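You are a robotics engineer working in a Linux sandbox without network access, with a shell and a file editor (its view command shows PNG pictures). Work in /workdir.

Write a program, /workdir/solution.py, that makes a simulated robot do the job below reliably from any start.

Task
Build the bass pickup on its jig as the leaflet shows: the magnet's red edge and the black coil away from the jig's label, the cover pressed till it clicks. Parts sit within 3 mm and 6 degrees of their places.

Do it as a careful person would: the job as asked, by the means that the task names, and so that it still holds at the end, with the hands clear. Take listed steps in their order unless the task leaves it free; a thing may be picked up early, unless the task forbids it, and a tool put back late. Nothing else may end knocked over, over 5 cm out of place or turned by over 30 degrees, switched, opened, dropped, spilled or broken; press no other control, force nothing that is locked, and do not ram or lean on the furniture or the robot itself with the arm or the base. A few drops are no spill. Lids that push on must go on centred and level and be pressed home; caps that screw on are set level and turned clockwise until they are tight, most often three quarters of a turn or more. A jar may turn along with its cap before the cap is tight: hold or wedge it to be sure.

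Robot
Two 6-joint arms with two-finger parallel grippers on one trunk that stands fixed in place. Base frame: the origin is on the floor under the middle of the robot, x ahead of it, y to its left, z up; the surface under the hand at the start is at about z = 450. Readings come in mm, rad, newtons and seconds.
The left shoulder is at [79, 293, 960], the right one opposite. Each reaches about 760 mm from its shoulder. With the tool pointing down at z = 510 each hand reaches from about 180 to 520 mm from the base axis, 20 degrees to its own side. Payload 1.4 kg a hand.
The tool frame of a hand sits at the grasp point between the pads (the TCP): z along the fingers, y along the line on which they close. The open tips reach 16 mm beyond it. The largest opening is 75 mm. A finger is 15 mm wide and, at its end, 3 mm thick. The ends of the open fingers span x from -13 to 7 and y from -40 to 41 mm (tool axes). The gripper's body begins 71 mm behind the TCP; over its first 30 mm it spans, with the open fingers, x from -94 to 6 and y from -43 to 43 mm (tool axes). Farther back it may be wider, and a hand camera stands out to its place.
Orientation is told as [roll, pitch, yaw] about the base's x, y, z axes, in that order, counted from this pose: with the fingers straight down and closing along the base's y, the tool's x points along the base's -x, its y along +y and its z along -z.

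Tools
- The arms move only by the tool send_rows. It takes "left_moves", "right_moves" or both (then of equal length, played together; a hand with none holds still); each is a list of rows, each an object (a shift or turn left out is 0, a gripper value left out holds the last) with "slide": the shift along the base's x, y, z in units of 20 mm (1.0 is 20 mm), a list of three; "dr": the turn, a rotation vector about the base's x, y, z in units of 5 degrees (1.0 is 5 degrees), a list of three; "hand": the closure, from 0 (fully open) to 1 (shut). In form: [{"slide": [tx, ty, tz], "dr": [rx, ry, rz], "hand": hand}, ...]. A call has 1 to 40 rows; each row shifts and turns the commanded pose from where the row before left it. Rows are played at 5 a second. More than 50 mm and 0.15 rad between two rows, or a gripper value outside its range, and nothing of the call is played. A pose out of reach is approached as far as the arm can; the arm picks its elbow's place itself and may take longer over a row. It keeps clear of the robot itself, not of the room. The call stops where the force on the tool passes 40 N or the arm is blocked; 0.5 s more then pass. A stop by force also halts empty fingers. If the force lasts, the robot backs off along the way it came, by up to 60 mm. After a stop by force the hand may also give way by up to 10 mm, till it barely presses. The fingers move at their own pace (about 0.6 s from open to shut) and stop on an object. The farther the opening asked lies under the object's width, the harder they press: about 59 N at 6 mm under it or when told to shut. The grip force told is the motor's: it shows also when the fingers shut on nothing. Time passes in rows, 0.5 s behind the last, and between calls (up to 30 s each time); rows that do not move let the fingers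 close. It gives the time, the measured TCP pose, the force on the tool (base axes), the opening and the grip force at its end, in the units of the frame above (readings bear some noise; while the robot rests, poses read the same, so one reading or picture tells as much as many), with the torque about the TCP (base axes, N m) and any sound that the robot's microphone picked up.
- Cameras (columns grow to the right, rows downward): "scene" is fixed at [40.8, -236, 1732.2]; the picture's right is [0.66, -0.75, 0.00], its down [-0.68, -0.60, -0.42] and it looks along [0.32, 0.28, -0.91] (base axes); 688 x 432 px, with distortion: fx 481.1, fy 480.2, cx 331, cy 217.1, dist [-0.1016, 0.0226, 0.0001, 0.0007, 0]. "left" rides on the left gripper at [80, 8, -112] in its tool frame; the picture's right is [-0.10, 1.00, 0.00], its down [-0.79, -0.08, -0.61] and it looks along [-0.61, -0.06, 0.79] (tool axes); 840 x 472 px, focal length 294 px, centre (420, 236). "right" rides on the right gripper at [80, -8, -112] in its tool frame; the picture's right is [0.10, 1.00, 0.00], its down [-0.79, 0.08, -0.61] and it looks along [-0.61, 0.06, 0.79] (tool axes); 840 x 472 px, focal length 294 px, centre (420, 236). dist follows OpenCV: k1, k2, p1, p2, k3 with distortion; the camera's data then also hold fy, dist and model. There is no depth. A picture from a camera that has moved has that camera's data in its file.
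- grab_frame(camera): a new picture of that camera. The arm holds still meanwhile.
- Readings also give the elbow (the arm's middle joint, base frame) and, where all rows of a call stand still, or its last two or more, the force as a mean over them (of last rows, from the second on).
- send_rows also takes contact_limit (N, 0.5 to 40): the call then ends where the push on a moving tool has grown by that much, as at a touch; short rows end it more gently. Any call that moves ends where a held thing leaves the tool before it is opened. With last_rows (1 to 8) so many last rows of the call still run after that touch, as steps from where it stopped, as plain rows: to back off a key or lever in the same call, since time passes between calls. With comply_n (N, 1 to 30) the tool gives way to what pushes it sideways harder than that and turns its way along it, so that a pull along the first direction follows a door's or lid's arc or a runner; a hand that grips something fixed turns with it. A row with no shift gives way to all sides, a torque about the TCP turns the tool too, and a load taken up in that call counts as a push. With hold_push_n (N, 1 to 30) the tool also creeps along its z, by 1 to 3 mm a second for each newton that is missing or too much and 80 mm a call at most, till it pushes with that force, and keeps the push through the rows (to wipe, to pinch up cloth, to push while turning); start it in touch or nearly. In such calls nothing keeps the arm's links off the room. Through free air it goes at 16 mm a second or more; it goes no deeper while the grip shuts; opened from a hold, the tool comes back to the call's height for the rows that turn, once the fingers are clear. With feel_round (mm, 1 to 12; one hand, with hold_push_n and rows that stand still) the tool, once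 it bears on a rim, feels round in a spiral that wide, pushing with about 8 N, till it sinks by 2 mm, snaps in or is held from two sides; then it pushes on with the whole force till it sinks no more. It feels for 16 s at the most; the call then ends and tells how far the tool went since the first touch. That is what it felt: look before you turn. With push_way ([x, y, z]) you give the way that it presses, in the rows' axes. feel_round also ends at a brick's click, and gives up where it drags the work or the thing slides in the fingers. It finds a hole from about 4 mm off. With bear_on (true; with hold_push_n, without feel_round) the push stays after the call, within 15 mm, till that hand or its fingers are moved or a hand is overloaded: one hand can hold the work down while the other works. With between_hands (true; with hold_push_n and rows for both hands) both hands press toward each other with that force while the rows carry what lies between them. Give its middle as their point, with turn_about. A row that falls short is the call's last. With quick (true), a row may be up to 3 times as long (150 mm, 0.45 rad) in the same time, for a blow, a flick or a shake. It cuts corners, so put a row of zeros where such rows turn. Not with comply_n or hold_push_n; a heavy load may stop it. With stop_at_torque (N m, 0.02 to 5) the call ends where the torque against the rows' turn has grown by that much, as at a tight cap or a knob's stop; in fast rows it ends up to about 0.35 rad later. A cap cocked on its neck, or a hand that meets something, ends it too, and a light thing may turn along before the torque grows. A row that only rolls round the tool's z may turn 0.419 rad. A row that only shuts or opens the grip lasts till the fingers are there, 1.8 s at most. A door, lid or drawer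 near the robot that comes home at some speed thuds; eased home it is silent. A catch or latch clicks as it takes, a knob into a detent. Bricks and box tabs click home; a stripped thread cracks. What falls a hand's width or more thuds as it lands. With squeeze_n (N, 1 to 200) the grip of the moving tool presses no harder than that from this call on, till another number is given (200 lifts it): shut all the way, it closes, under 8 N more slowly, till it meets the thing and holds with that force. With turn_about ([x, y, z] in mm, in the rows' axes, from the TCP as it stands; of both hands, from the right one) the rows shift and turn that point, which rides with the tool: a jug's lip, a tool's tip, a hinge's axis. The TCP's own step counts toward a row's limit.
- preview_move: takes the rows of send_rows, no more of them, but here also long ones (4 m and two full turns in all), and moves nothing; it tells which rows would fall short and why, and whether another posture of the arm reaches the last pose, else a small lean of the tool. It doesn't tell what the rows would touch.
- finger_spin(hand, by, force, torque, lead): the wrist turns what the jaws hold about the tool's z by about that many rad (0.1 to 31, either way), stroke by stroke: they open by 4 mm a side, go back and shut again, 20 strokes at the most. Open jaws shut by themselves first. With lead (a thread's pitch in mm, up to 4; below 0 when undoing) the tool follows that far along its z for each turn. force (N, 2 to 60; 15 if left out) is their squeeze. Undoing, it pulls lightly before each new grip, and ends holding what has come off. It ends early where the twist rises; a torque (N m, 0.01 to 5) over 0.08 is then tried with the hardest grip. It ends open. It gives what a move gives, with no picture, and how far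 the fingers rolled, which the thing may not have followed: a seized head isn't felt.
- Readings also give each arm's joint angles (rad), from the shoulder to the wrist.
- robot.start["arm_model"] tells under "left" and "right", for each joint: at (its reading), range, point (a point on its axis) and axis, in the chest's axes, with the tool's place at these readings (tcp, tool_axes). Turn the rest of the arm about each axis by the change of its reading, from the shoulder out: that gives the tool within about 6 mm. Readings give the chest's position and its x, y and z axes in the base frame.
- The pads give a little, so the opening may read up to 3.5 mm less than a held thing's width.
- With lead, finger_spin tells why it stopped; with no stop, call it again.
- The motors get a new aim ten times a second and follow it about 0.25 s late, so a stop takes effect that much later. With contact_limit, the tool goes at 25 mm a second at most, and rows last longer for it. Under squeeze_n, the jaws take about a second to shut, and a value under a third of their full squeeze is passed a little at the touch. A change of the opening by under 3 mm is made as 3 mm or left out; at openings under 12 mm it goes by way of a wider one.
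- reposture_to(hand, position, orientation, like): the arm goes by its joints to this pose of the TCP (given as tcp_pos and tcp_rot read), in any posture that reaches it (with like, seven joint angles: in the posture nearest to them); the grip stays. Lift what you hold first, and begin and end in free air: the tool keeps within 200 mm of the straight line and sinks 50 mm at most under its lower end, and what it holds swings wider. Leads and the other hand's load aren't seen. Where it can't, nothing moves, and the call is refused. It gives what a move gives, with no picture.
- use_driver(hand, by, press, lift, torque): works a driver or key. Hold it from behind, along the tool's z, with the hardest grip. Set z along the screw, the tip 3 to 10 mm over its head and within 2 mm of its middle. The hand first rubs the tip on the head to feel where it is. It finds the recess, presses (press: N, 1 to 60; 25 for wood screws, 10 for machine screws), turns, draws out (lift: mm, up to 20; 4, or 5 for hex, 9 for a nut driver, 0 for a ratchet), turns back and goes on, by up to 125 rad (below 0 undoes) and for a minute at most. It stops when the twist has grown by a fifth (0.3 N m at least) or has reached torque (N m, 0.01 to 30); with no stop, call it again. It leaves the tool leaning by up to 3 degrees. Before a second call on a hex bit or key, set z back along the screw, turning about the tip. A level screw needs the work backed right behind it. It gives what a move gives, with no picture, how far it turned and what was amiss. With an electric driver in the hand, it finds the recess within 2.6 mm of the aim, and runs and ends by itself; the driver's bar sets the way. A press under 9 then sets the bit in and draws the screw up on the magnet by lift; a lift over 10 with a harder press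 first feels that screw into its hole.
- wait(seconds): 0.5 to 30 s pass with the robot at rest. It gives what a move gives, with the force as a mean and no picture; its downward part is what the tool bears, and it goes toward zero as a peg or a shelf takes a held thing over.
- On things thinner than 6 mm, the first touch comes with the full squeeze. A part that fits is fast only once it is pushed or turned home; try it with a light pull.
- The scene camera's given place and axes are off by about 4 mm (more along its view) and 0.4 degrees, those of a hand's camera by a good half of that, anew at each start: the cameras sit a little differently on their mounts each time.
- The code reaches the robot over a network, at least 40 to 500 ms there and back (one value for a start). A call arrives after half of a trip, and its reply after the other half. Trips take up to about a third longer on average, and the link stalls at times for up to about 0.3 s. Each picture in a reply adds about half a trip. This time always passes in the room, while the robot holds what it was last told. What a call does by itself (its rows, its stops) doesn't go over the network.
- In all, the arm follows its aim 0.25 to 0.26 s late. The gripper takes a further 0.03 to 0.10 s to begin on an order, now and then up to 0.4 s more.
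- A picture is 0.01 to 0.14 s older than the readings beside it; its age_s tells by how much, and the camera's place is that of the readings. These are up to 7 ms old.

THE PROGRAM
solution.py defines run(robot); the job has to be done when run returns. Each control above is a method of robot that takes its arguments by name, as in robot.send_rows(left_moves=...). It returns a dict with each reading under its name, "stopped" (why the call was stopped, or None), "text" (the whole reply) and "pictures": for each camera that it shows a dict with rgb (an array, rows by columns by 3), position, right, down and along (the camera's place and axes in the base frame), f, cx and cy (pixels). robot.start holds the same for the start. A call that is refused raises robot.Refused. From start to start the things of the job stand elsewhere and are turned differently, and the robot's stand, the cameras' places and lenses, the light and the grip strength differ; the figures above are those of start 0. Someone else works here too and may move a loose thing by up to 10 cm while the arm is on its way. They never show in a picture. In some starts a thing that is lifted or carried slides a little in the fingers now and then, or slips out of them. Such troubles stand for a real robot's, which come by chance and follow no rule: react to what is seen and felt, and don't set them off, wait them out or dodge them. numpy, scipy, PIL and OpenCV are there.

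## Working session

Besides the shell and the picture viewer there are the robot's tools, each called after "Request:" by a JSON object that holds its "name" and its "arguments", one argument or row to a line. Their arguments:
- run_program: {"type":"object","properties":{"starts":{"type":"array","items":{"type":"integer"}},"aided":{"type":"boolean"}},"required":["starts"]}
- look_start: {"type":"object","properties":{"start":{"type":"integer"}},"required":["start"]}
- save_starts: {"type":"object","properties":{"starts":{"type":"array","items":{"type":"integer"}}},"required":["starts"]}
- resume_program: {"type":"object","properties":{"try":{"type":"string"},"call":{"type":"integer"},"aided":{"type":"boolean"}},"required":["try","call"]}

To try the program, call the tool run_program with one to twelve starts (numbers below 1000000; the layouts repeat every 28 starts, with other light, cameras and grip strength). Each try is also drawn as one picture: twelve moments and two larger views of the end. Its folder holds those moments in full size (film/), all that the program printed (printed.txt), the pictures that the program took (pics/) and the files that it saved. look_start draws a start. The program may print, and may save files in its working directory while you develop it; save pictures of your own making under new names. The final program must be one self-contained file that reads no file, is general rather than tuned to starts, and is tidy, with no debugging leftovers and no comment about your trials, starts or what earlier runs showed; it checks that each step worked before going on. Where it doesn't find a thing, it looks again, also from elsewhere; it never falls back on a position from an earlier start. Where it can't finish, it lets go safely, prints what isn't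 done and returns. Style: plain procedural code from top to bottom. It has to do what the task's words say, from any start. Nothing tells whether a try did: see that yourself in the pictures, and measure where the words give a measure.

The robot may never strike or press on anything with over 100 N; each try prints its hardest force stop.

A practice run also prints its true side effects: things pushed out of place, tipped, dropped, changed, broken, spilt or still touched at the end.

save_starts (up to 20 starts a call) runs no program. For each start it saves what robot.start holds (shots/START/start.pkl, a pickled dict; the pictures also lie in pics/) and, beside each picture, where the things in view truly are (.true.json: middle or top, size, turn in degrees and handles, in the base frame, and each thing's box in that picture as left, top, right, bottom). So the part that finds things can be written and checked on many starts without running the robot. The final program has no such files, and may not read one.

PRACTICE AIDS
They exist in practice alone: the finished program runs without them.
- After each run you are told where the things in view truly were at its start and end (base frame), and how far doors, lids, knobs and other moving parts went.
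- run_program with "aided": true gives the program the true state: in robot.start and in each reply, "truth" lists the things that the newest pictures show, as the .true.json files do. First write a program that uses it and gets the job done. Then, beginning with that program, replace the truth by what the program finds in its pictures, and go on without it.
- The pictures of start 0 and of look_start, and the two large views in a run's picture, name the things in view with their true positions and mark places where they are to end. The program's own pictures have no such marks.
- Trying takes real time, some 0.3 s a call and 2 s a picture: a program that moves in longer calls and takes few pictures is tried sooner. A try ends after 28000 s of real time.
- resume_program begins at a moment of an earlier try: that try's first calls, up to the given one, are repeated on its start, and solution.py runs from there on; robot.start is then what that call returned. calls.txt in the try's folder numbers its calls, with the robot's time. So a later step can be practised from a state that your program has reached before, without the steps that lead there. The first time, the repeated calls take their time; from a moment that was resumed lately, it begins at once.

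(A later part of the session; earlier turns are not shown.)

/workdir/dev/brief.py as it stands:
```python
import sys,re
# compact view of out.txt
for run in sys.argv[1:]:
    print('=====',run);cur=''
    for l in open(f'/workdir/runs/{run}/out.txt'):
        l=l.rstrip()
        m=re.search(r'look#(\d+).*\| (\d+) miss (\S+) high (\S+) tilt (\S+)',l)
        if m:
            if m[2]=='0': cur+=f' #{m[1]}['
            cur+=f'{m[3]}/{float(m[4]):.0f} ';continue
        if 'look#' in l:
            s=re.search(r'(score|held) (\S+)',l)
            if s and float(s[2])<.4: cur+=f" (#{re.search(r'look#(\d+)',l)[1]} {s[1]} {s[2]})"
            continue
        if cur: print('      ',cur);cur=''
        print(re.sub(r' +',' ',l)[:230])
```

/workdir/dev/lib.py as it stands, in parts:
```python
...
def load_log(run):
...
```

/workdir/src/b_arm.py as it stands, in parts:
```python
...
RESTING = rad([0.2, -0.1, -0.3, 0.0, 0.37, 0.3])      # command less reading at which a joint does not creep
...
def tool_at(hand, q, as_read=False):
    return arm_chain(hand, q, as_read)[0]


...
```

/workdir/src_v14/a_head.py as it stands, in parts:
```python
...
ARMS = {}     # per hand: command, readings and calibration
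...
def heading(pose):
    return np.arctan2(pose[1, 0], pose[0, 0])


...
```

View /workdir/tmp/a.png

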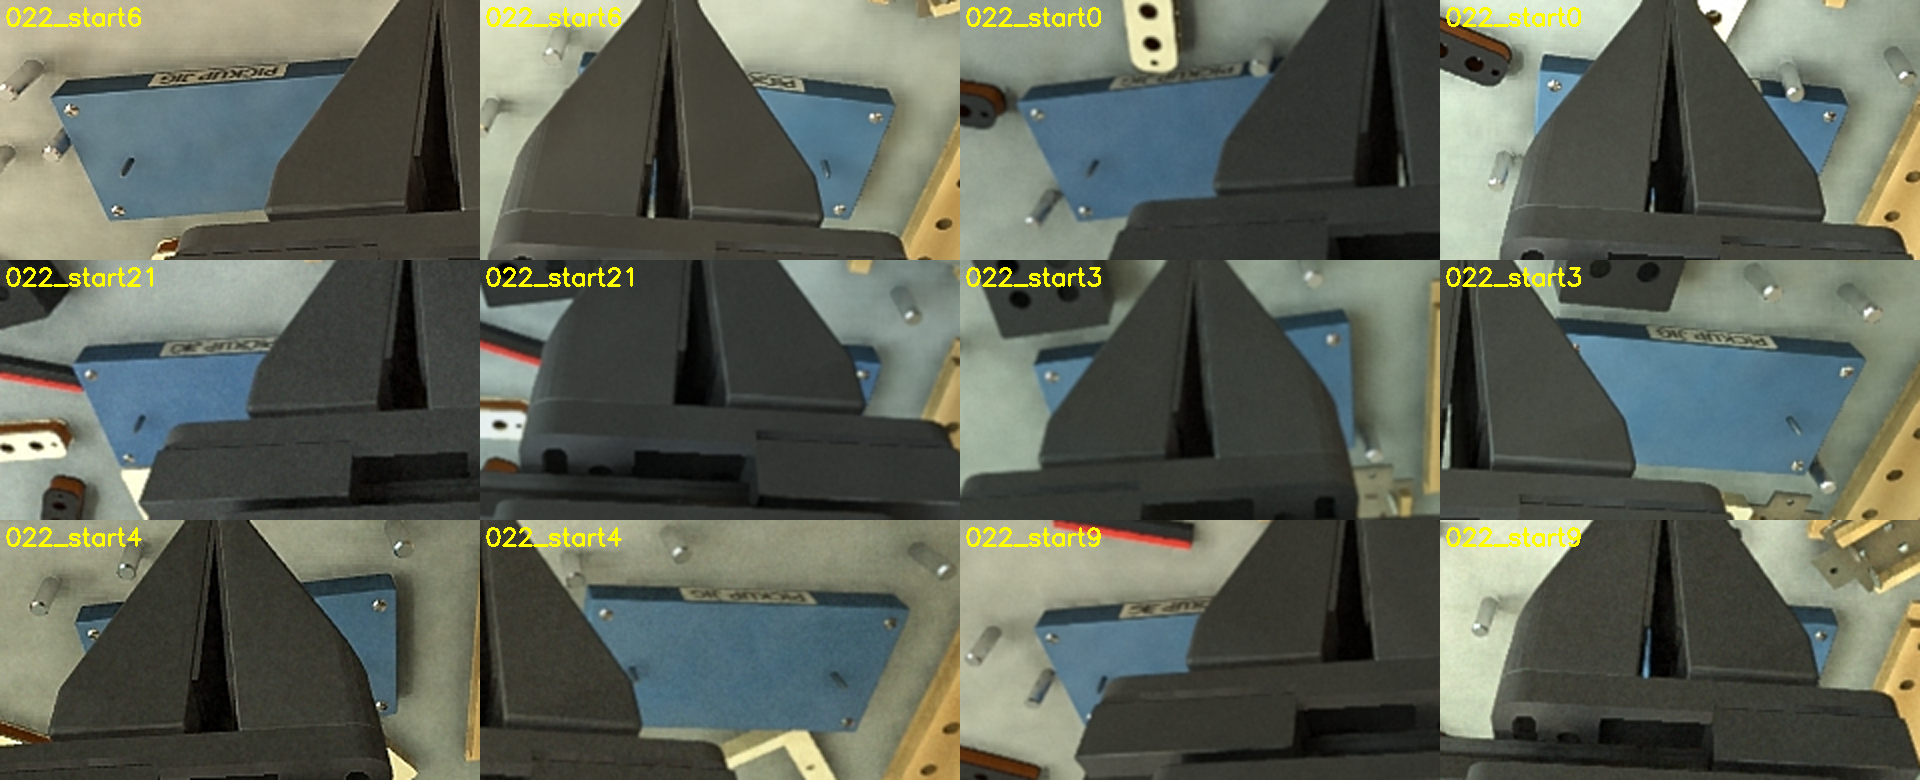

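```bash
cd /workdir && cat > tmp/q1.py <<'E'
exec(open('/workdir/dev/lib.py').read())
for run in ['022_start6','022_start0','022_start21','022_start3','022_start4','022_start9']:
    load_log(run)
    T,A,h=LOG[-1]['state']
    print(run,np.degrees(heading(T['plate']['pose'])).round())
E
python tmp/q1.py; python dev/brief.py 022_start13 | cut -c1-150 | grep -v '>>' | sed -n 1,400p | awk '/PLAN pole/{p=1} p' | head -150
```

```text
022_start6 91.0
022_start0 92.0
022_start21 90.0
022_start3 90.0
022_start4 -91.0
022_start9 -89.0
 526 PLAN pole 1 right 2.78 (579,-84) yaw30 lean25 tip [ 0. 0. 14.] skew 0.00 open 28
        #77[4.3/5 
 547 dip True 3.65 [-3.28 -0.6 -7.31] [-4.1, -0.9, 0.5]
       3.3/-4 
 551 dip True -3.03 [ 2.84 -0.08 3.3 ] [-1.3, -1.3, 1.0]
       4.3/-1 2.4/-3  #81[2.6/3 
 565 dip True 2.33 [-1.87 0.17 -2.77] [-2.1, -1.0, -0.3]
       2.0/1 2.0/3 
 575 dip True 2.15 [-5.21 -1.98 -3.4 ] [-7.5, -3.7, -0.2]
       6.6/-0 4.8/0 4.9/0 3.8/1 3.6/1 2.1/1 1.7/1 
 599 pick True open 7.80 off [-0.4 0. 1.6 0. -0.9 0. ]
 599 to ('black coil', True, '(471,-12) yaw30 lean24')
        #93[2.8/1 0.1/0 
 621 dip True 6.04 [-2.63 -1.13 -5.84] [-3.6, -3.3, -1.3]
        (#95 held 0.00)
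 625 enter False [ 1. 0.3 19.1 0.5 0.6 0.2] [1.9, 2.5, 5.4]
        #97[2.0/-1 1.5/-2 1.0/-2 0.2/-1 
 654 dip True 4.52 [-1.41 -1.27 -4.04] [-0.5, -0.2, 1.2]
        (#101 held 0.00)
 657 enter True [ 0.7 0.2 14.2 0.4 0.6 0.1] [0.5, 0.8, 0.2]
 663 place True
 663 SEATED pole in hole 1 of the black coil True [ 0. -0.1 -0.3 0.3 0. 0. ]
 663 PLAN pole 2 right 1.22 (382,53) yaw150 lean-10 tip [ 0. 0. 15.] skew 0.00 open 28
        #104[5.1/4 
 688 dip True 2.75 [-2.2 -1.77 -6.59] [-0.6, -0.3, 0.1]
       4.2/-2 2.7/-3  #107[3.9/3 
 702 dip True 2.40 [-2.03 -0.89 -3.7 ] [-2.3, -4.5, 0.1]
       3.6/0 1.8/-1 1.2/-1 
 715 pick True open 7.80 off [-0.2 0. -0.9 0. 1.1 0. ]
        (#111 held 0.00)
 715 to ('black coil', True, '(478,-30) yaw-75 lean-9')
        (#112 held 0.00) #113[2.4/7 
 737 dip True 6.28 [-2. -1.37 -7. ] [-4.6, -2.4, -0.4]
       2.7/1 4.0/1 3.6/2 4.4/2 6.4/2 6.9/2 7.7/2 8.3/2 8.2/2 8.6/2 9.5/2 3.0/0 3.8/-0 5.5/2 4.2/2 4.0/2 3.2/2 4.5/0 3.2/1 5.0/1 4.1/2 5.6/2 7.4/2 
 797 enter False [-0.8 -6.1 26.2 -2. -0.2 0.1] [-2.0, -1.7, 0.2]
        (#137 held 0.00) #138[5.7/5 
 809 dip True 3.99 [-0.99 -1.35 -4.96] [-2.3, -0.8, 1.6]
       5.7/0 0.3/-0 
 831 dip False 5.16 [-3.93 0.55 -3.73] [3.4, 1.9, 3.1]
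 831 enter False [-1.8 -2.6 19.9 -2. -0.1 0.1] [3.4, 1.9, 3.1]
        (#141 held 0.00) #142[4.3/-0 5.2/-0 7.3/-0 9.6/0 2.8/1 3.9/1 6.7/1 6.7/1 8.6/2 8.0/1 8.0/0 8.0/0 7.5/0 7.7/0 9.1/0 4.4/2 4.5/2 4.8/2 7.3/2 9.4
 904 enter False [-0.3 -3.3 25.4 -1.4 -0.4 0.1] [0.9, -0.6, -0.7]
        (#166 held 0.00) #167[4.0/2 4.4/2 6.1/2 7.7/2 13.1/2 3.8/3 3.7/2 4.0/2 5.8/2 6.3/3 7.2/3 7.5/3 8.1/3 8.3/3 10.1/3 3.5/1 5.1/1 5.3/1 6.9/1 7.8/
 977 enter False [ 1.9 -4.6 25.5 -1.7 -0.5 -0.2] [-3.8, -2.1, -0.1]
        (#191 held 0.00) #192[3.9/4 
 988 dip True 2.97 [-2.42 -1.47 -7.28] [-6.6, -2.8, 0.5]
       4.3/-3 3.7/-3 
 1008 dip False -2.18 [-4.27 -2.83 0.75] [0.2, 0.5, -0.4]
       9.3/-3 2.7/-1 5.0/-2 5.7/-1 8.9/-0 11.8/-1 1.1/-3 4.0/-3 3.0/-3 3.6/-3 4.5/-3 9.1/-2 2.3/0 3.9/-0 5.8/0 8.0/0 10.1/0 2.3/2 7.1/2 7.7/2 9.0/3 
 1069 enter False [ 1.2 -9.2 24.6 -2.8 -0.6 -0. ] [4.4, 4.0, 1.0]
        (#216 held 0.00) #217[2.9/1 4.3/1 7.1/1 8.8/2 9.4/2 1.4/1 6.0/2 8.7/2 10.8/2 1.0/3 4.9/3 4.4/3 7.3/3 10.2/3 2.0/2 6.3/2 6.5/2 7.0/2 7.4/2 7.7/
 1148 dip True 10.58 [ -3.87 -1.81 -10.77] [-5.8, -2.9, 0.3]
        (#239 held 0.00)
 1151 enter False [-1.5 6. 19.8 0.6 0.2 0. ] [-2.6, -0.6, 1.0]
 1155 place False
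        (#240 held 0.00)
 1177 place True
 1332 at place pole in hole 2 of the black coil 0.45 0 [ 0.3 0.1 -2.8 1. 0.8 0.3]
 1332 at place pole in hole 3 of the black coil 0.46 0 [ 0. 0.2 -2.1 2.7 2.5 0.4]
 1332 at place pole in hole 4 of the black coil 0.47 0 [-0. -0.2 -3.1 0.4 2.1 0.2]
 1332 at place pole in hole 1 of the cream coil 0.41 0 [ 0.3 0.2 -4. 1.8 0.5 0. ]
 1332 at place pole in hole 3 of the cream coil 0.49 0 [ 0.6 -0.3 -4.1 0.8 -0.4 0.1]
 1332 at place pole in hole 4 of the cream coil 0.53 0 [-0.2 -0.2 -3.8 1.4 1.3 -0.2]
 1332 SURVEY#268 True rest:0.81 cover:0.77 ring:0.83 pole 1:0.58 pole 2:0.56 pole 3:0.52 pole 4:0.45 pole 5:0.45 pole 6:0.38 pole 7:0.36
 1332 built plate:0.82 magnet:0.00 coil:0.68 coil:0.75 pole:0.55
 1332 PLAN pole 1 right 1.29 (288,57) yaw15 lean-5 tip [ 0. 0. 14.] skew 0.00 open 28
        #270[4.9/4 
 1382 dip True 3.53 [-2.39 -2.65 -4.07] [0.0, -2.1, 0.1]
       4.4/0 2.8/1  #273[3.3/5 
 1397 dip True 4.03 [-1.38 -1.78 -5.42] [-1.5, -2.3, 0.3]
       3.2/-0 3.4/1 4.4/1 3.6/1 3.7/1 7.3/3 9.9/4 3.7/-1 4.6/1 3.4/1 5.0/-2 5.2/-2 5.1/-1 4.7/-1 4.1/-1 5.2/-0 5.1/0 6.7/1 8.0/2 6.8/1 7.0/2 5.2/1 4.3
 1465 pick True open 7.80 off [-2.6 0. 0.9 0. -1.8 0. ]
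        (#297 held 0.00)
 1465 to ('black coil', True, '(477,-26) yaw-75 lean-7')
        (#298 held 0.00) #299[4.7/6 
 1486 dip True 5.34 [ -3.89 -1.62 -10.45] [-1.7, -1.1, -0.3]
       4.1/-4 
 1502 dip False -2.97 [ 1.1 -0.52 1.49] [1.6, 1.3, 0.8]
       3.7/-3 8.7/-2 12.5/-2 4.0/-1 4.9/-0 6.2/-1 8.5/-1 11.0/-1 3.8/-1 7.5/-1 8.7/-1 10.5/-1 3.8/2 7.3/2 11.0/2 2.8/1 5.3/1 8.6/1 12.4/1 2.4/3 8.0/4 
 1568 enter False [-0.9 8.3 29.6 0.5 0.4 -0.1] [3.7, 1.5, 0.6]
        (#323 held 0.00) #324[4.7/2 5.7/2 10.6/2 3.6/2 6.2/3 12.2/3 2.8/1 6.1/2 5.0/2 7.4/2 8.8/2 9.9/2 3.1/3 9.1/3 2.7/2 5.4/2 9.1/2 2.1/1 5.5/2 9.3/
 1650 enter False [ 0.4 -4.4 25.5 -1.8 0.3 -0.2] [-1.3, -0.5, -0.8]
        (#348 held 0.00) #349[3.8/5 
 1661 dip True 4.34 [-1.46 -1.46 -5.3 ] [-2.9, -0.9, 0.8]
       3.6/0 7.8/0 11.5/0 3.2/-0 8.9/0 11.8/1 3.5/2 5.7/2 10.8/2 4.4/3 7.7/4 11.1/3 2.9/2 7.8/2 12.1/2 4.0/3 7.5/4 11.8/4 2.4/3 7.1/3 11.8/3 5.3/7 7.0
 1731 enter False [ 1.5 -9. 31.7 -3.3 0.3 -0.3] [-2.1, -1.2, -0.2]
        (#373 held 0.00) #374[3.7/1 7.9/1 11.0/2 5.3/3 7.4/3 10.4/4 4.0/1 7.7/2 13.3/2 6.0/6 
 1769 dip True 4.78 [-3.89 -0.24 -8.92] [-3.4, -1.6, 0.2]
       5.8/-3 6.0/-3 12.5/-2 5.8/-2 7.5/-1 12.9/-0 6.1/-1 6.6/1 11.8/4 5.8/-2 6.7/-2 9.0/-1 15.0/-1 5.5/-2 
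 1812 enter False [ 2.3 -4.9 23.8 -2.4 0.4 -0.4] [-1.8, -0.7, -0.1]
        (#398 held 0.00) #399[6.3/3 
 1824 dip True 2.18 [-2.98 -0.75 -8.44] [-2.0, -0.7, 1.9]
       6.3/-5 
 1842 dip False -3.65 [ 0.21 -1.08 1.01] [-3.6, -1.5, 1.3]
       6.0/-4 
 1860 dip False -3.07 [0.2 0.43 1.21] [-4.5, -1.7, 1.2]
       6.1/-3 7.8/-3 11.9/-3 6.4/1 7.6/2 10.9/2 6.2/4 7.5/5 
 1885 dip True 3.96 [-9.89 -4.93 -7.25] [0.0, 0.3, 1.0]
       15.4/-2 4.2/-2 8.1/-1 10.6/-0 4.0/-0 5.8/2 10.4/2 5.0/5 5.9/5 11.0/5 5.1/1 5.2/2 6.2/2 
 1925 enter False [ 0.7 -7.1 26.3 -2.7 0.7 -0.3] [-0.6, -0.4, -0.8]
        (#423 held 0.00) #424[5.7/6 
 1937 dip True 4.69 [-1.45 -1.98 -6.88] [-2.6, -1.4, 0.1]
       5.6/-1 6.9/-1 12.7/-1 4.9/-1 7.8/-0 11.1/6 4.4/0 5.2/1 7.0/1 11.6/1 3.7/3 7.3/4 11.5/4 3.8/4 6.1/5 8.6/5 12.0/5 4.6/4 6.9/5 10.1/5 3.5/4 6.9/4 
 2007 enter False [ 1.3 6.3 25.9 0.3 0.3 -0.3] [2.3, 0.6, -0.6]
 2010 place False
        (#448 held 0.00)
 2030 place True
 2183 at place pole in hole 2 of the black coil 0.47 0 [ 0.2 -0.3 -3.5 1.1 0.5 -0.5]
 2183 at place pole in hole 3 of the black coil 0.44 0 [-0.1 0.2 -2.7 2.4 2.4 0.2]
 2183 at place pole in hole 4 of the black coil 0.48 0 [ 0. 0.4 -2.5 1.9 1.4 -0.1]
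 2183 at place pole in hole 1 of the cream coil 0.44 0 [-0.4 0.1 -4.3 1.7 -0.1 -0.4]
 2183 at place pole in hole 2 of the cream coil 0.48 0 [ 0.3 -0.1 -4.2 0.5 1. -0.5]
 2183 at place pole in hole 3 of the cream coil 0.49 0 [ 0.2 0.5 -4.6 1. -0.9 -0. ]
 2183 at place pole in hole 4 of the cream coil 0.49 0 [-0.2 -0.2 -4. 1.9 1.4 -0.2]
 2183 SURVEY#476 True rest:0.81 cover:0.76 ring:0.82 pole 1:0.56 pole 2:0.53 pole 3:0.50 pole 4:0.46 pole 5:0.44 pole 6:0.40 pole 7:0.51^
 2183 built plate:0.82 magnet:0.00 coil:0.65 coil:0.73 pole:0.50
 2183 PLAN pole 1 right 1.22 (295,54) yaw-15 lean-10 tip [ 0. 0. 15.] skew 0.00 open 28
        #478[4.6/5 
 2229 dip True 3.95 [-2.57 -2.47 -7.61] [-1.3, -1.5, 0.6]
       4.5/-3 3.6/-2 1.7/-2  #482[5.3/12 
 2252 dip True 11.36 [ -4.71 -6.07 -11.84] [-0.2, -0.9, 0.2]
       3.6/0 5.6/2 7.9/3 
 2265 dip True 2.21 [-6.79 -5.63 -2.83] [-2.4, -2.4, 0.1]
       12.0/0 3.1/2 6.9/4 
 2283 dip True 3.34 [-5.87 -7.18 -5.18] [-0.6, 0.5, 0.4]
       11.3/-0 1.7/2 
 2296 pick True open 7.80 off [ 1.7 0. 2. 0. -0.7 0. ]
 2296 to ('black coil', True, '(479,-32) yaw-76 lean-11')
        #493[6.1/10 
 2316 dip True 8.58 [-3.6 -1.31 -8.83] [-1.4, -1.7, 0.1]
       5.3/1 6.5/2 11.2/2 4.7/2 6.0/3 7.9/3 10.8/3 5.3/1 5.8/2 7.6/2 13.7/2 3.6/2 8.2/2 13.1/2 5.2/4 6.6/4 9.3/4 4.1/3 5.9/7 8.5/7 13.2/7 4.0/6 6.9/7 
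 2387 enter False [ 0.5 -6.5 30.8 -2.6 0.5 -0.3] [-0.7, -0.6, -0.4]
        #518[3.3/6 
 2400 dip True 5.04 [-1.56 -1.05 -5.64] [-0.1, 0.4, 0.7]
       3.1/1 6.5/1 11.2/1 3.1/1 6.0/4 
 2420 dip True 3.17 [-9.78 -4.19 -7.62] [-4.6, -0.7, 0.6]
       13.3/-3 1.9/2 4.7/2 5.8/2 7.5/2 11.1/3 3.2/3 5.7/3 6.8/4 6.4/3 10.7/3 3.2/2 7.4/3 10.2/4 3.3/2 6.5/2 9.7/3 3.2/5 
 2477 enter False [ 0.6 -4.5 29.2 -2. 0.2 -0.2] [-2.8, -1.3, -1.5]
        #543[4.1/7 
 2493 dip True 6.27 [-5.85 -2.42 -7.48] [-4.4, -2.4, 0.1]
       1.3/-0 5.2/1 6.0/1 8.6/1 13.2/1 2.5/2 6.4/2 8.7/2 12.6/2 3.3/3 4.5/3 5.7/3 7.7/3 12.1/3 1.7/3 5.4/3 8.8/4 10.4/4 3.1/5 5.5/5 9.7/5 2.6/5 6.4/5 
 2567 enter False [-0.1 -4.6 29.1 -1.9 0. -0.1] [3.2, 0.3, -0.1]
        #568[3.0/5 
 2581 dip True 3.95 [-2.38 -0.42 -5.77] [-1.0, -0.9, -0.1]
       3.0/-0 6.7/-0 8.6/-0 13.0/-0 2.1/0 6.4/1 9.1/1 3.2/0 6.4/0 7.8/1 9.4/1 2.5/2 6.0/3 6.1/3 9.0/0 2.0/1 6.3/2 8.6/2 8.6/2 10.3/3 2.2/3 7.3/4 7.1/4
 2658 enter False [ 0.1 -5.2 28.2 -2. 0.3 -0.2] [4.1, 1.9, -0.2]
        #593[3.2/4 
 2672 dip True 3.07 [-2.79 -1.78 -7.95] [-0.7, 0.0, -0.3]
       2.7/-4 
 2688 dip True -2.49 [ 1.63 -0.03 3.8 ] [-4.6, -1.8, -0.4]
```

```bash
cd /workdir && cat > tmp/q1.py <<'E'
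exec(open('/workdir/dev/lib.py').read())
run=sys.argv[1];load_log(run)
a,b=int(sys.argv[2]),int(sys.argv[3])
for k in range(a,b):
    e=LOG[k];h=e['hand'];A=e['state'][1][h];A0=LOG[k-1]['state'][1][h]
    print(k,h[0],round(e['t']),'dq',np.degrees(A['q']-A0['q']).round(2),'cmd-q',np.degrees(A['command']-A['q']).round(2),'bias',np.degrees(e['after'][1][h]['bias']).round(1) if 'after' in e else '','pulse',A['pulse'][:,3:].round(1).ravel())
E
python tmp/q1.py 022_start13 112 130;python tmp/q1.py 022_start13 324 334; grep -n -v 'look#' runs/022_start13/out.txt | head -50 | cut -c1-200
```

```text
112 r 725 dq [-30.99   2.6   -4.98   0.52 -17.45 193.65] cmd-q [ 0.39 -0.64  1.49 -1.2   0.24  0.57] bias [ 0.1  0.1 -0.1 -0.  -0.  -0.1] pulse [2.2 1.5 1.3 0.8 1.2 1.2]
113 r 729 dq [ 0.15  0.08  1.98 -3.27 -0.02  0.41] cmd-q [ 0.15 -0.15  1.37 -0.99  0.25  0.3 ] bias [-0.   0.1 -0.1  0.1  0.  -0.1] pulse [2.2 1.5 1.3 0.8 1.2 1.2]
114 r 737 dq [-0.03  0.88 -0.07  0.06  0.02  0.  ] cmd-q [ 0.18 -0.07  1.45 -1.06  0.23  0.3 ] bias [ 0.   0.1 -0.1 -0.   0.  -0.1] pulse [2.2 1.5 1.3 0.8 1.2 1.2]
115 r 740 dq [-0.08  0.02 -0.11  1.37 -0.37  0.01] cmd-q [ 0.26 -0.09  1.56 -1.13  0.56  0.29] bias [ 0.1  0.1 -0.   0.1  0.1 -0.1] pulse [2.2 1.5 1.3 0.8 1.2 1.2]
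116 r 742 dq [ 0.11 -0.02 -0.18  0.22  0.01 -0.01] cmd-q [ 0.15 -0.07  1.74 -0.56  0.32  0.3 ] bias [-0.   0.1 -0.1  0.   0.  -0.1] pulse [2.2 1.6 1.3 0.8 1.2 1.2]
117 r 745 dq [-0.07  0.06 -0.06  0.2  -0.03 -0.06] cmd-q [ 0.22 -0.13  1.8  -0.55  0.4   0.36] bias [ 0.1  0.1 -0.1  0.   0.1 -0. ] pulse [2.2 1.6 1.3 0.8 1.2 1.2]
118 r 747 dq [-0.12  0.01 -0.05  0.48  0.02 -0.01] cmd-q [ 0.34 -0.14  1.84 -0.82  0.38  0.37] bias [ 0.2  0.1 -0.1  0.   0.  -0. ] pulse [2.2 1.6 1.3 0.8 1.2 1.2]
119 r 750 dq [ 0.07  0.04 -0.07  0.19  0.01  0.02] cmd-q [ 0.27 -0.18  1.91 -0.53  0.38  0.35] bias [ 0.1  0.1 -0.1  0.   0.  -0. ] pulse [2.2 1.6 1.3 0.8 1.2 1.2]
120 r 752 dq [ 0.02 -0.    0.02  0.19 -0.01 -0.  ] cmd-q [ 0.25 -0.17  1.89 -0.54  0.39  0.36] bias [ 0.1  0.1 -0.1 -0.   0.  -0.1] pulse [2.2 1.6 1.3 0.8 1.2 1.2]
121 r 754 dq [ 0.01 -0.01 -0.01  0.11 -0.   -0.  ] cmd-q [ 0.24 -0.16  1.9  -0.45  0.39  0.36] bias [ 0.1  0.1 -0.1  0.   0.  -0.1] pulse [2.2 1.6 1.3 0.8 1.2 1.2]
122 r 757 dq [ 0.03  0.04 -0.04 -0.01 -0.01  0.06] cmd-q [ 0.21 -0.2   1.94 -0.34  0.4   0.3 ] bias [ 0.   0.1 -0.1  0.   0.1 -0.1] pulse [2.2 1.6 1.3 0.8 1.2 1.2]
123 r 760 dq [-0.05 -0.    0.02  0.14 -0.   -0.06] cmd-q [ 0.26 -0.2   1.92 -0.48  0.4   0.36] bias [ 0.1  0.1 -0.1 -0.   0.1 -0.1] pulse [2.2 1.6 1.3 0.8 1.2 1.2]
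124 r 762 dq [ 0.1   0.05 -0.02  0.19  0.02  0.06] cmd-q [ 0.15 -0.25  1.94 -0.53  0.38  0.3 ] bias [-0.   0.1 -0.1  0.   0.1 -0.1] pulse [2.2 1.6 1.3 0.8 1.2 1.2]
125 r 766 dq [ 0.07  0.    0.38 -3.34  0.14  0.02] cmd-q [ 0.2  -1.05  1.58 -0.83  0.4   0.27] bias [-0.   0.1 -0.   0.1 -0.  -0.1] pulse [2.2 1.6 1.3 0.8 1.2 1.2]
126 r 769 dq [ 0.02 -0.03  0.13  1.59 -0.13 -0.02] cmd-q [ 0.18 -1.01  1.45 -1.26  0.53  0.29] bias [-0.1  0.1 -0.1  0.   0.1 -0.1] pulse [2.2 1.6 1.3 0.8 1.2 1.2]
127 r 771 dq [-0.03 -0.06 -0.36  0.76  0.    0.01] cmd-q [ 0.21 -0.96  1.82 -1.1   0.53  0.28] bias [-0.   0.1 -0.1 -0.   0.1 -0.1] pulse [2.2 1.6 1.3 0.8 1.2 1.2]
128 r 774 dq [-0.11  0.02 -0.22 -0.2  -0.   -0.01] cmd-q [ 0.32 -0.97  2.04 -0.15  0.53  0.29] bias [ 0.1  0.1 -0.1  0.   0.1 -0.1] pulse [2.2 1.6 1.3 0.8 1.2 1.2]
129 r 776 dq [-0.02 -0.03  0.05 -0.05  0.    0.01] cmd-q [ 0.34 -0.95  1.99 -0.3   0.53  0.28] bias [ 0.1  0.1 -0.1 -0.   0.1 -0.1] pulse [2.2 1.6 1.3 0.8 1.2 1.2]
324 r 1576 dq [-0.05  0.2   5.09 -4.12  0.12  0.01] cmd-q [ 0.49 -1.63  2.92 -1.75  0.5   0.36] bias [ 0.2 -0.   0.1  0.1  0.1  0. ] pulse [2.2 1.6 1.3 0.8 1.5 1.3]
325 r 1578 dq [ 0.05 -0.    0.03  2.33 -0.3  -0.01] cmd-q [ 0.44 -1.63  2.89 -1.99  0.46  0.37] bias [ 0.1 -0.  -0.  -0.   0.1  0. ] pulse [2.2 1.7 1.3 0.8 1.5 1.3]
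326 r 1581 dq [-0.06 -0.03  0.01  0.97 -0.28 -0.  ] cmd-q [ 0.51 -1.6   2.88 -1.32  0.58  0.37] bias [ 0.2 -0.   0.   0.   0.1 -0. ] pulse [2.2 1.5 1.3 0.8 1.5 1.3]
327 r 1585 dq [ 0.06 -0.01 -0.09 -2.98  0.56  0.  ] cmd-q [ 0.38 -1.47  2.88 -2.05  0.53  0.41] bias [ 0.1 -0.   0.1  0.1  0.1  0. ] pulse [2.2 1.5 1.3 0.8 1.5 1.3]
328 r 1588 dq [ 0.06  0.    0.11  2.16 -0.5  -0.01] cmd-q [ 0.32 -1.48  2.76 -1.84  0.64  0.42] bias [ 0.1 -0.  -0.  -0.1  0.1  0. ] pulse [2.2 1.5 1.3 0.8 1.5 1.3]
329 r 1590 dq [-0.14 -0.05 -0.03  1.37  0.01  0.  ] cmd-q [ 0.46 -1.43  2.79 -1.71  0.36  0.41] bias [ 0.2  0.  -0.  -0.1  0.1 -0. ] pulse [2.2 1.5 1.3 0.8 1.5 1.3]
330 r 1595 dq [ 0.02 -0.03  0.38 -3.75  0.39  0.  ] cmd-q [ 0.42 -1.43  2.48 -1.71  0.61  0.41] bias [ 0.2 -0.   0.   0.1  0.1  0. ] pulse [2.2 1.5 1.3 0.8 1.5 1.3]
331 r 1598 dq [ 0.04  0.04  0.03  1.95 -0.41  0.01] cmd-q [ 0.38 -1.47  2.45 -1.7   0.59  0.4 ] bias [ 0.1 -0.1 -0.   0.   0.1 -0. ] pulse [2.2 1.5 1.3 0.8 1.5 1.3]
332 r 1600 dq [-0.03 -0.03 -0.1  -0.14  0.02  0.  ] cmd-q [ 0.4  -1.44  2.55 -0.21  0.35  0.39] bias [ 0.1  0.   0.  -0.   0.1 -0. ] pulse [2.2 1.5 1.3 0.8 1.5 1.3]
333 r 1603 dq [ 0.18 -0.02  0.04  0.48 -0.02 -0.01] cmd-q [ 0.22 -1.41  2.51 -0.82  0.37  0.41] bias [-0.   0.  -0.  -0.   0.1  0. ] pulse [2.2 1.5 1.3 0.8 1.5 1.3]
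1:  156 SURVEY#27 True cover:0.74 ring:0.79 cream c:0.69 black c:0.75 magnet:0.88 plate:0.74 rest:0.81 pole 1:0.56 pole 2:0.56 pole 3:0.52 pole 4:0.52 pole 5:0.51 pole 6:0.44 pole 7:0.39 pole 8:0.44^
2:  156 PLAN plate right 1.16 (356,-44) yaw-47 lean5 tip [10.  0.  5.] skew 0.00 open 66
6:  208  pick True open 47.00 off [-0.2  0.   0.8 -0.   0.1  0. ]
8:  208  to ('jig', True, '(465,-48) yaw90 lean5')
11:  239   dip False -2.82 [-0.43  0.55  0.16] [-2.5, -1.3, -0.5]
13:  255   dip False -2.14 [-0.11 -1.55  1.68] [-0.6, -0.6, -0.1]
16:  269   dip True 3.70 [-0.78 -1.28 -3.98] [0.1, 1.3, -0.8]
18:  272   enter True [-0.4  0.1  1.2 -0.2 -0.4  0.3] [-0.8, 0.6, 0.9]
19:  280  place True
21:  280  SEATED plate True [-0.3  0.1  0.7  0.2 -0.1  0.2]
22:  280 PLAN magnet right 3.05 (306,-170) yaw71 lean-20 tip [0. 0. 4.] skew 0.00 open 31
27:  311  pick True open 12.20 off [0.3 0.  1.  0.  0.5 0. ]
29:  311  to ('plate', True, '(466,-43) yaw-90 lean-19')
34:  347   dip True 7.47 [-3.72 -0.91 -7.52] [-2.9, -0.6, -0.3]
36:  350   enter True [-0.   0.5  1.   0.3 -0.   0.2] [-2.2, -1.4, -0.5]
37:  357  place True
39:  357  SEATED magnet True [ 0.   0.2  1.6 -0.3 -0.1  0. ]
40:  357 PLAN cream coil right 1.44 (373,-214) yaw-44 lean0 tip [10.  0.  2.] skew 0.00 open 41
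44:  384   dip True 1.11 [-1.88 -0.55 -3.93] [-1.2, -0.6, 0.5]
46:  394   dip True -1.00 [3.01 0.22 3.66] [0.5, -0.6, -0.5]
48:  402  pick True open 22.30 off [ 0.5  0.   1.5  0.  -0.1  0. ]
50:  402  to ('plate', True, '(454,-46) yaw90 lean-0')
54:  429   dip True 6.04 [-2.11 -1.09 -6.44] [-2.3, -1.9, -1.1]
56:  432   enter True [ 0.3  0.3  1.4 -0.4  0.4  0. ] [-0.4, -0.9, 0.6]
57:  439  place True
59:  439  SEATED cream coil True [ 0.3  0.2  0.8 -0.6  0.1  0. ]
60:  439 PLAN black coil right 3.33 (487,-185) yaw-9 lean10 tip [10.  0.  8.] skew 0.00 open 41
64:  466   dip True 1.45 [-0.65 -0.23 -1.71] [-2.2, -0.7, -1.2]
69:  482  pick True open 22.00 off [ 0.4  0.   1.4  0.  -0.2 -0. ]
71:  482  to ('plate', True, '(477,-49) yaw90 lean10')
77:  516   dip True 7.37 [-2.52 -0.49 -7.93] [-4.7, -4.1, -0.7]
79:  519   enter True [ 0.2  0.5  6.8 -1.   0.4 -0.2] [2.7, 1.8, 0.9]
80:  526  place True
82:  526  SEATED black coil True [ 0.1 -0.2  0.1  0.2  0.2  0.1]
83:  526 PLAN pole 1 right 2.78 (579,-84) yaw30 lean25 tip [ 0.  0. 14.] skew 0.00 open 28
86:  547   dip True 3.65 [-3.28 -0.6  -7.31] [-4.1, -0.9, 0.5]
88:  551   dip True -3.03 [ 2.84 -0.08  3.3 ] [-1.3, -1.3, 1.0]
92:  565   dip True 2.33 [-1.87  0.17 -2.77] [-2.1, -1.0, -0.3]
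95:  575   dip True 2.15 [-5.21 -1.98 -3.4 ] [-7.5, -3.7, -0.2]
103:  599  pick True open 7.80 off [-0.4  0.   1.6  0.  -0.9  0. ]
105:  599  to ('black coil', True, '(471,-12) yaw30 lean24')
109:  621   dip True 6.04 [-2.63 -1.13 -5.84] [-3.6, -3.3, -1.3]
111:  625   enter False [ 1.   0.3 19.1  0.5  0.6  0.2] [1.9, 2.5, 5.4]
117:  654   dip True 4.52 [-1.41 -1.27 -4.04] [-0.5, -0.2, 1.2]
119:  657   enter True [ 0.7  0.2 14.2  0.4  0.6  0.1] [0.5, 0.8, 0.2]
120:  663  place True
122:  663  SEATED pole in hole 1 of the black coil True [ 0.  -0.1 -0.3  0.3  0.   0. ]
123:  663 PLAN pole 2 right 1.22 (382,53) yaw150 lean-10 tip [ 0.  0. 15.] skew 0.00 open 28
126:  688   dip True 2.75 [-2.2  -1.77 -6.59] [-0.6, -0.3, 0.1]
130:  702   dip True 2.40 [-2.03 -0.89 -3.7 ] [-2.3, -4.5, 0.1]
```

```bash
cd /workdir && cat > tmp/q1.py <<'E'
exec(open('/workdir/dev/lib.py').read())
for run in sys.argv[1:]:
    load_log(run);print(run)
    for k,e in enumerate(LOG):
        if e.get('survey'):
            out=f'{k:4d} {e["t"]:5.0f}'
            for h,r in (('left',range(k-27,k-13)),('right',range(k-13,k+1))):
                D=[];X=[]
                for j in r:
                    ARMS.update(LOG[j]['state'][1]);A=ARMS[h]
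                    D.append(np.degrees(A['command']-A['q']-RESTING))
                    a,b=tool_at(h,A['command']-RESTING,True),tool_at(h,A['q'],True)
                    X.append(np.r_[(a-b)[:3,3],Rotation.from_matrix(a[:3,:3]@b[:3,:3].T).as_rotvec(degrees=True)])
                out+=f' {h[0]} {np.mean(D,0).round(1)} xyz {np.mean(X,0).round(1)}'
            print(out)
E
python tmp/q1.py 022_start13 022_start21 022_start4 022_start9 022_start2 022_start0
```

```text
022_start13
  27   156 l [-0.1  0.2 -0.2  0.2  0.  -0. ] xyz [-0.1 -0.4 -0.   0.1  0.1 -0.1] r [-0.1 -0.1  0.2 -0.1  0.1 -0.1] xyz [-0.3 -1.  -0.1 -0.  -0.1  0. ]
 268  1332 l [-0.1  0.2 -0.2 -0.1  0.   0. ] xyz [ 0.5 -0.8 -0.6 -0.  -0.1 -0.1] r [ 0.3 -0.8  2.1 -1.2 -0.1  0.2] xyz [-4.6  0.4 -3.1  0.   0.1  0.1]
 476  2183 l [ 0.  -0.   0.1 -0.1  0.   0. ] xyz [ 0.2  0.4 -0.1  0.  -0.   0. ] r [ 0.3 -1.5  3.6 -2.3 -0.  -0. ] xyz [-6.  -0.5 -4.6  0.1 -0.2  0.3]
 663  3023 l [ 0.1  0.3 -0.1 -0.1 -0.1  0.1] xyz [ 0.4  0.7 -1.5 -0.   0.1  0. ] r [ 0.1 -1.6  4.3 -3.1 -0.2 -0. ] xyz [-6.5 -1.6 -7.5  0.3 -0.2  0.1]
 949  4788 l [ 2.4  1.9 -2.2  0.8 -1.1  0.4] xyz [ 9.8  9.3 -3.4 -0.7  0.9  1.8] r [ 0.2 -1.2  2.8 -1.9 -0.   0.2] xyz [-4.8 -0.3 -3.8  0.1 -0.2  0. ]
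1002  5106 l [ 2.3  2.3 -2.6  1.2 -1.1  0.5] xyz [ 9.6  9.2 -3.9 -0.6  1.2  1.6] r [ 0.3 -1.   2.5 -1.8 -0.   0.3] xyz [-4.4  0.8 -3.9  0.2 -0.3 -0. ]
1058  5395 l [ 2.2  2.  -2.2  1.  -1.   0.5] xyz [ 8.7  9.5 -4.1 -0.5  1.1  1.6] r [ 0.4 -1.3  2.7 -1.6  0.1  0.4] xyz [-5.6  0.5 -2.7  0.  -0.2 -0. ]
1111  5712 l [ 1.9  1.7 -2.3  1.2 -1.1 -0. ] xyz [ 7.9  7.5 -1.7 -0.6  1.   1.8] r [ 0.3 -1.2  3.  -2.   0.   0.4] xyz [-4.8 -0.4 -4.2  0.1 -0.2 -0.1]
1316  6613 l [ 2.   1.8 -2.5  1.5 -1.   0.2] xyz [ 7.4  7.9 -1.7 -0.6  1.1  1.7] r [ 0.3 -1.4  3.  -2.   0.2  0.5] xyz [-4.5 -0.8 -2.8 -0.  -0.5 -0.2]
022_start21
  27   130 l [ 0.  -0.1 -0.   0.  -0.  -0.1] xyz [ 0.1  0.1  0.6 -0.  -0.   0.1] r [-0.  -0.1  0.1  0.  -0.1  0.1] xyz [-0.3 -0.2  0.5  0.1  0.  -0.1]
  76   375 l [ 0.  -0.3  0.3  0.   0.   0.1] xyz [-0.9  0.7  0.8  0.1 -0.  -0.1] r [-0.1 -0.2  0.2 -0.1  0.   0.1] xyz [-0.  -0.5  0.8  0.  -0.1 -0.2]
 276  1169 l [-0.1 -0.1  0.   0.1  0.  -0.1] xyz [-0.2 -0.3  0.8  0.  -0.1  0. ] r [ 0.4  1.  -2.3  1.2 -0.3  0.5] xyz [ 3.5  5.7  3.4  0.4  0.  -0.2]
 462  1748 l [-0.  -0.1  0.1 -0.  -0.   0. ] xyz [-0.1 -0.2  0.5 -0.  -0.  -0.1] r [ 0.3  1.3 -2.5  1.3 -0.3  0.7] xyz [ 3.8  5.   2.1  0.3  0.2 -0.4]
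 645  2521 l [ 0.  -0.1 -0.   0.1  0.  -0. ] xyz [ 0.2  0.2  0.8 -0.  -0.   0. ] r [-0.4  1.9 -6.1  5.8 -0.3 -0.2] xyz [ 4.5 -0.2 12.8 -0.4  1.5 -0.2]
 843  3516 l [ 0.1 -0.3  0.2  0.   0.1 -0. ] xyz [-0.5  1.1  1.1  0.1 -0.1  0.1] r [-0.4  0.5 -6.9  8.3 -0.1 -0.7] xyz [ 2.1 -2.4 25.  -0.8  1.8  0.2]
 894  3792 l [-0.1 -0.3  0.2  0.1  0.1 -0.1] xyz [-0.8  0.2  1.   0.1 -0.   0.1] r [-0.1  0.1 -6.5  8.4 -0.3 -0.4] xyz [-1.9 -0.4 25.7 -0.5  2.   0.3]
1099  4590 l [ 0.3 -0.8  2.4 -1.5  0.1  0.6] xyz [-3.1  4.3 -4.4  0.1  0.1 -0.3] r [-0.3 -0.   0.2 -0.2 -0.   0.1] xyz [ 0.9 -1.5 -0.4  0.1 -0.1 -0.4]
1217  5146 l [ 0.3 -0.3  1.3 -1.1  0.1  0.1] xyz [-0.3  2.6 -3.4  0.  -0.2  0.1] r [-0.   0.  -0.2  0.3 -0.   0.4] xyz [ 0.   0.1  1.   0.   0.1 -0.5]
1293  5564 l [ 0.5 -0.1  0.6 -0.6 -0.   0.4] xyz [ 0.9  3.5 -1.8  0.  -0.1  0. ] r [ 0.1 -0.1  0.2 -0.1  0.1  0.6] xyz [-0.6  0.5  0.1  0.   0.  -0.5]
1357  5973 l [ 0.4  2.7 -3.7  1.5 -0.   0.2] xyz [ 9.  -1.1 -2.1  0.2  0.4  0.2] r [ 0.1 -0.1  0.4 -0.2  0.1  0.6] xyz [-1.1  0.4 -1.  -0.1  0.1 -0.5]
1419  6312 l [ 0.1  2.8 -4.5  2.  -0.1  0. ] xyz [10.4 -3.9  0.9  0.   0.4  0.1] r [ 0.1  0.1  0.2 -0.2  0.   0.7] xyz [-0.6  0.9 -1.1  0.   0.1 -0.6]
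1484  6646 l [-0.5  2.9 -4.7  2.2 -0.2 -0.6] xyz [ 8.7 -8.5  1.3 -0.1  0.4  0.1] r [ 0.1 -0.   0.3 -0.2 -0.   0.7] xyz [-0.8  0.8 -0.9  0.1  0.1 -0.5]
1537  6914 l [-0.7  3.5 -5.   2.2 -0.  -0.4] xyz [ 8.8 -9.3 -1.7  0.2  0.6 -0.3] r [ 0.2  0.1  0.2 -0.1  0.   0.8] xyz [-1.2  1.2 -1.2  0.   0.2 -0.6]
022_start4
  27   136 l [ 0.  -0.1  0.1 -0.   0.  -0.1] xyz [-0.2  0.5  0.4 -0.  -0.   0.1] r [-0.  -0.1  0.1  0.   0.1  0.1] xyz [-0.1 -0.5  0.3 -0.1 -0.  -0.1]
 389  2718 l [ 0.2 -0.4  2.3 -2.7 -0.6  0.3] xyz [-0.8 -0.6 -7.6 -0.9 -0.4 -0. ] r [ 0.2 -0.4  1.7 -1.4  0.2  0.1] xyz [-2.1 -0.2 -4.  -0.1 -0.1  0. ]
 549  3626 l [-0.5 -0.2  2.5 -1.9 -0.1 -0.1] xyz [-5.5 -1.6 -8.5  0.   0.5 -0.3] r [ 0.  -0.4  1.9 -1.4  0.2  0.1] xyz [-2.  -1.5 -4.7 -0.1 -0.1 -0.1]
 756  4687 l [-2.5  1.3  0.3 -0.6  0.2 -1.5] xyz [ -7.3 -15.6  -9.1   0.4   0.9  -0.9] r [-0.1 -0.1  1.3 -1.2  0.2  0.2] xyz [-0.6 -1.5 -4.9 -0.2 -0.  -0.3]
 809  4984 l [-2.3  0.9  1.2 -1.1  0.1 -1.3] xyz [ -8.1 -13.8  -9.8   0.3   0.9  -0.9] r [ 0.  -0.2  1.4 -1.4  0.2  0.2] xyz [-0.8 -1.2 -4.2 -0.1 -0.2 -0.2]
 862  5242 l [-2.4  0.7  1.  -0.8 -0.  -1.4] xyz [ -8.6 -14.8  -8.    0.2   0.9  -0.9] r [-0.1 -0.4  1.6 -1.3  0.2  0. ] xyz [-0.8 -2.  -3.6 -0.1 -0.3 -0.1]
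 915  5524 l [-2.4  1.5  0.3 -0.9  0.  -1.4] xyz [ -6.5 -15.7 -10.6   0.3   0.9  -0.9] r [-0.2 -0.6  1.8 -1.5  0.2 -0.1] xyz [-0.8 -3.  -3.3 -0.1 -0.3 -0.2]
022_start9
  27   126 l [-0.2  0.1 -0.1  0.2  0.1 -0.3] xyz [-0.7 -1.   0.2  0.1  0.1  0.1] r [-0.1 -0.1  0.3 -0.1  0.1  0. ] xyz [-0.2 -1.  -0.  -0.1 -0.  -0.1]
 158   785 l [-0.4  0.  -0.3  0.3  0.2 -0.5] xyz [-0.6 -2.2  1.1  0.1 -0.   0.1] r [ 0.2 -0.7 -1.4  2.7  0.5 -0.2] xyz [-2.9 -1.6 10.7 -0.7  0.4  0.4]
 211  1074 l [-0.4 -0.1 -0.2  0.2  0.2 -0.6] xyz [-1.3 -2.4  1.2  0.1  0.   0.1] r [-0.3 -1.9 -0.2  2.4  0.2 -0.6] xyz [-4.3 -5.2 13.4 -0.3  0.2  0.3]
 264  1377 l [-0.4 -0.2 -0.1  0.2  0.1 -0.6] xyz [-1.3 -2.3  1.6  0.   0.   0.2] r [-0.5 -2.5  0.3  2.3  0.4 -0.8] xyz [-4.3 -7.4 15.6 -0.4 -0.1  0.3]
 340  1767 l [-0.4  0.   1.2 -1.   0.4 -0.7] xyz [-2.6 -1.2 -5.   0.4  0.1  0.3] r [-0.6 -2.2  0.2  2.3  0.4 -0.8] xyz [-4.4 -7.9 13.1 -0.5  0.1  0.2]
 377  1968 l [-0.6  0.1  1.  -0.9  0.4 -0.9] xyz [-2.4 -2.2 -4.4  0.4  0.1  0.4] r [-0.6 -2.2 -0.2  2.5  0.4 -0.8] xyz [-3.  -7.3 15.2 -0.4 -0.1  0.2]
022_start2
  27   133 l [-0.   0.  -0.2  0.1 -0.  -0.1] xyz [ 0.4 -0.2  0.5 -0.  -0.   0.1] r [-0.  -0.1  0.1  0.   0.   0.1] xyz [-0.2 -0.4  0.7  0.  -0.1 -0.1]
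 190   874 l [-0.3 -0.3 -0.1  0.4  0.1 -0.1] xyz [-1.2 -1.6  2.7  0.1 -0.1 -0.2] r [-0.9  2.2 -3.5  1.8 -0.4 -0.2] xyz [ 8.5 -1.9  0.1  0.1  0.6 -0.7]
 249  1188 l [-0.3 -0.2 -0.1  0.3  0.1 -0.1] xyz [-0.9 -1.6  2.2  0.1 -0.1 -0.2] r [-1.3  2.1 -3.3  2.1 -0.4 -0.9] xyz [ 7.3 -5.7  0.1 -0.1  0.9 -0.4]
 302  1461 l [-0.3 -0.1 -0.3  0.4  0.1 -0.1] xyz [-0.8 -1.4  1.9  0.1 -0.  -0.1] r [-1.6  2.3 -3.4  2.2 -0.4 -1. ] xyz [ 8.7 -7.  -0.5 -0.1  1.  -0.5]
 355  1728 l [-0.3 -0.1 -0.2  0.4  0.1 -0.2] xyz [-1.1 -1.5  1.7  0.1  0.1 -0. ] r [-1.7  1.8 -2.6  1.8 -0.5 -1.3] xyz [ 7.1 -9.  -0.9 -0.1  1.  -0.5]
 408  1994 l [-0.2 -0.3 -0.2  0.6  0.1 -0.3] xyz [-1.4 -1.   2.9  0.1  0.1  0.1] r [-2.   1.6 -2.4  2.1 -0.4 -1.3] xyz [  6.8 -11.5   0.3  -0.2   1.1  -0.7]
022_start0
  27   147 l [ 0.  -0.2  0.2 -0.1  0.  -0.1] xyz [-0.1  0.3  0.9 -0.  -0.1  0.1] r [-0.  -0.3  0.3 -0.   0.1  0.1] xyz [-0.5 -0.9  0.7 -0.  -0.1 -0.2]
 405  2312 l [ 0.1  0.  -0.3  0.8 -0.1 -0. ] xyz [-1.5  0.3  1.6 -0.1  0.5  0.1] r [ 1.  -0.4  0.2  0.4 -0.3  1.2] xyz [-5.1  6.8  2.4  0.2  0.3 -0.2]
 436  2493 l [ 0.1 -0.1 -0.2  0.3 -0.2  0.1] xyz [ 0.2  0.6  1.6 -0.1  0.1  0.1] r [ 1.  -0.4  0.1  0.6 -0.2  1.1] xyz [-5.   6.7  2.8  0.2  0.4 -0.1]
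 464  2668 l [ 0.2 -0.4  0.2  0.  -0.2  0.1] xyz [-0.3  1.   2.1 -0.3 -0.   0.1] r [ 1.2 -0.8  0.8  0.2 -0.2  1.3] xyz [-6.3  7.2  2.9  0.2  0.3 -0.1]
 517  2970 l [ 0.1 -0.2 -0.3  0.4 -0.2  0.1] xyz [ 0.3  0.5  2.7 -0.2 -0.1  0. ] r [ 1.1 -0.7  0.8  0.2 -0.3  1.3] xyz [-6.9  6.9  1.3  0.2  0.5 -0.1]
 570  3272 l [-0.1 -0.4 -0.   0.4 -0.1 -0.1] xyz [-1.7 -0.3  2.4 -0.1  0.1 -0. ] r [ 1.1 -0.4  0.6  0.2 -0.3  1.3] xyz [-5.9  7.3  0.8  0.2  0.5 -0.3]
```

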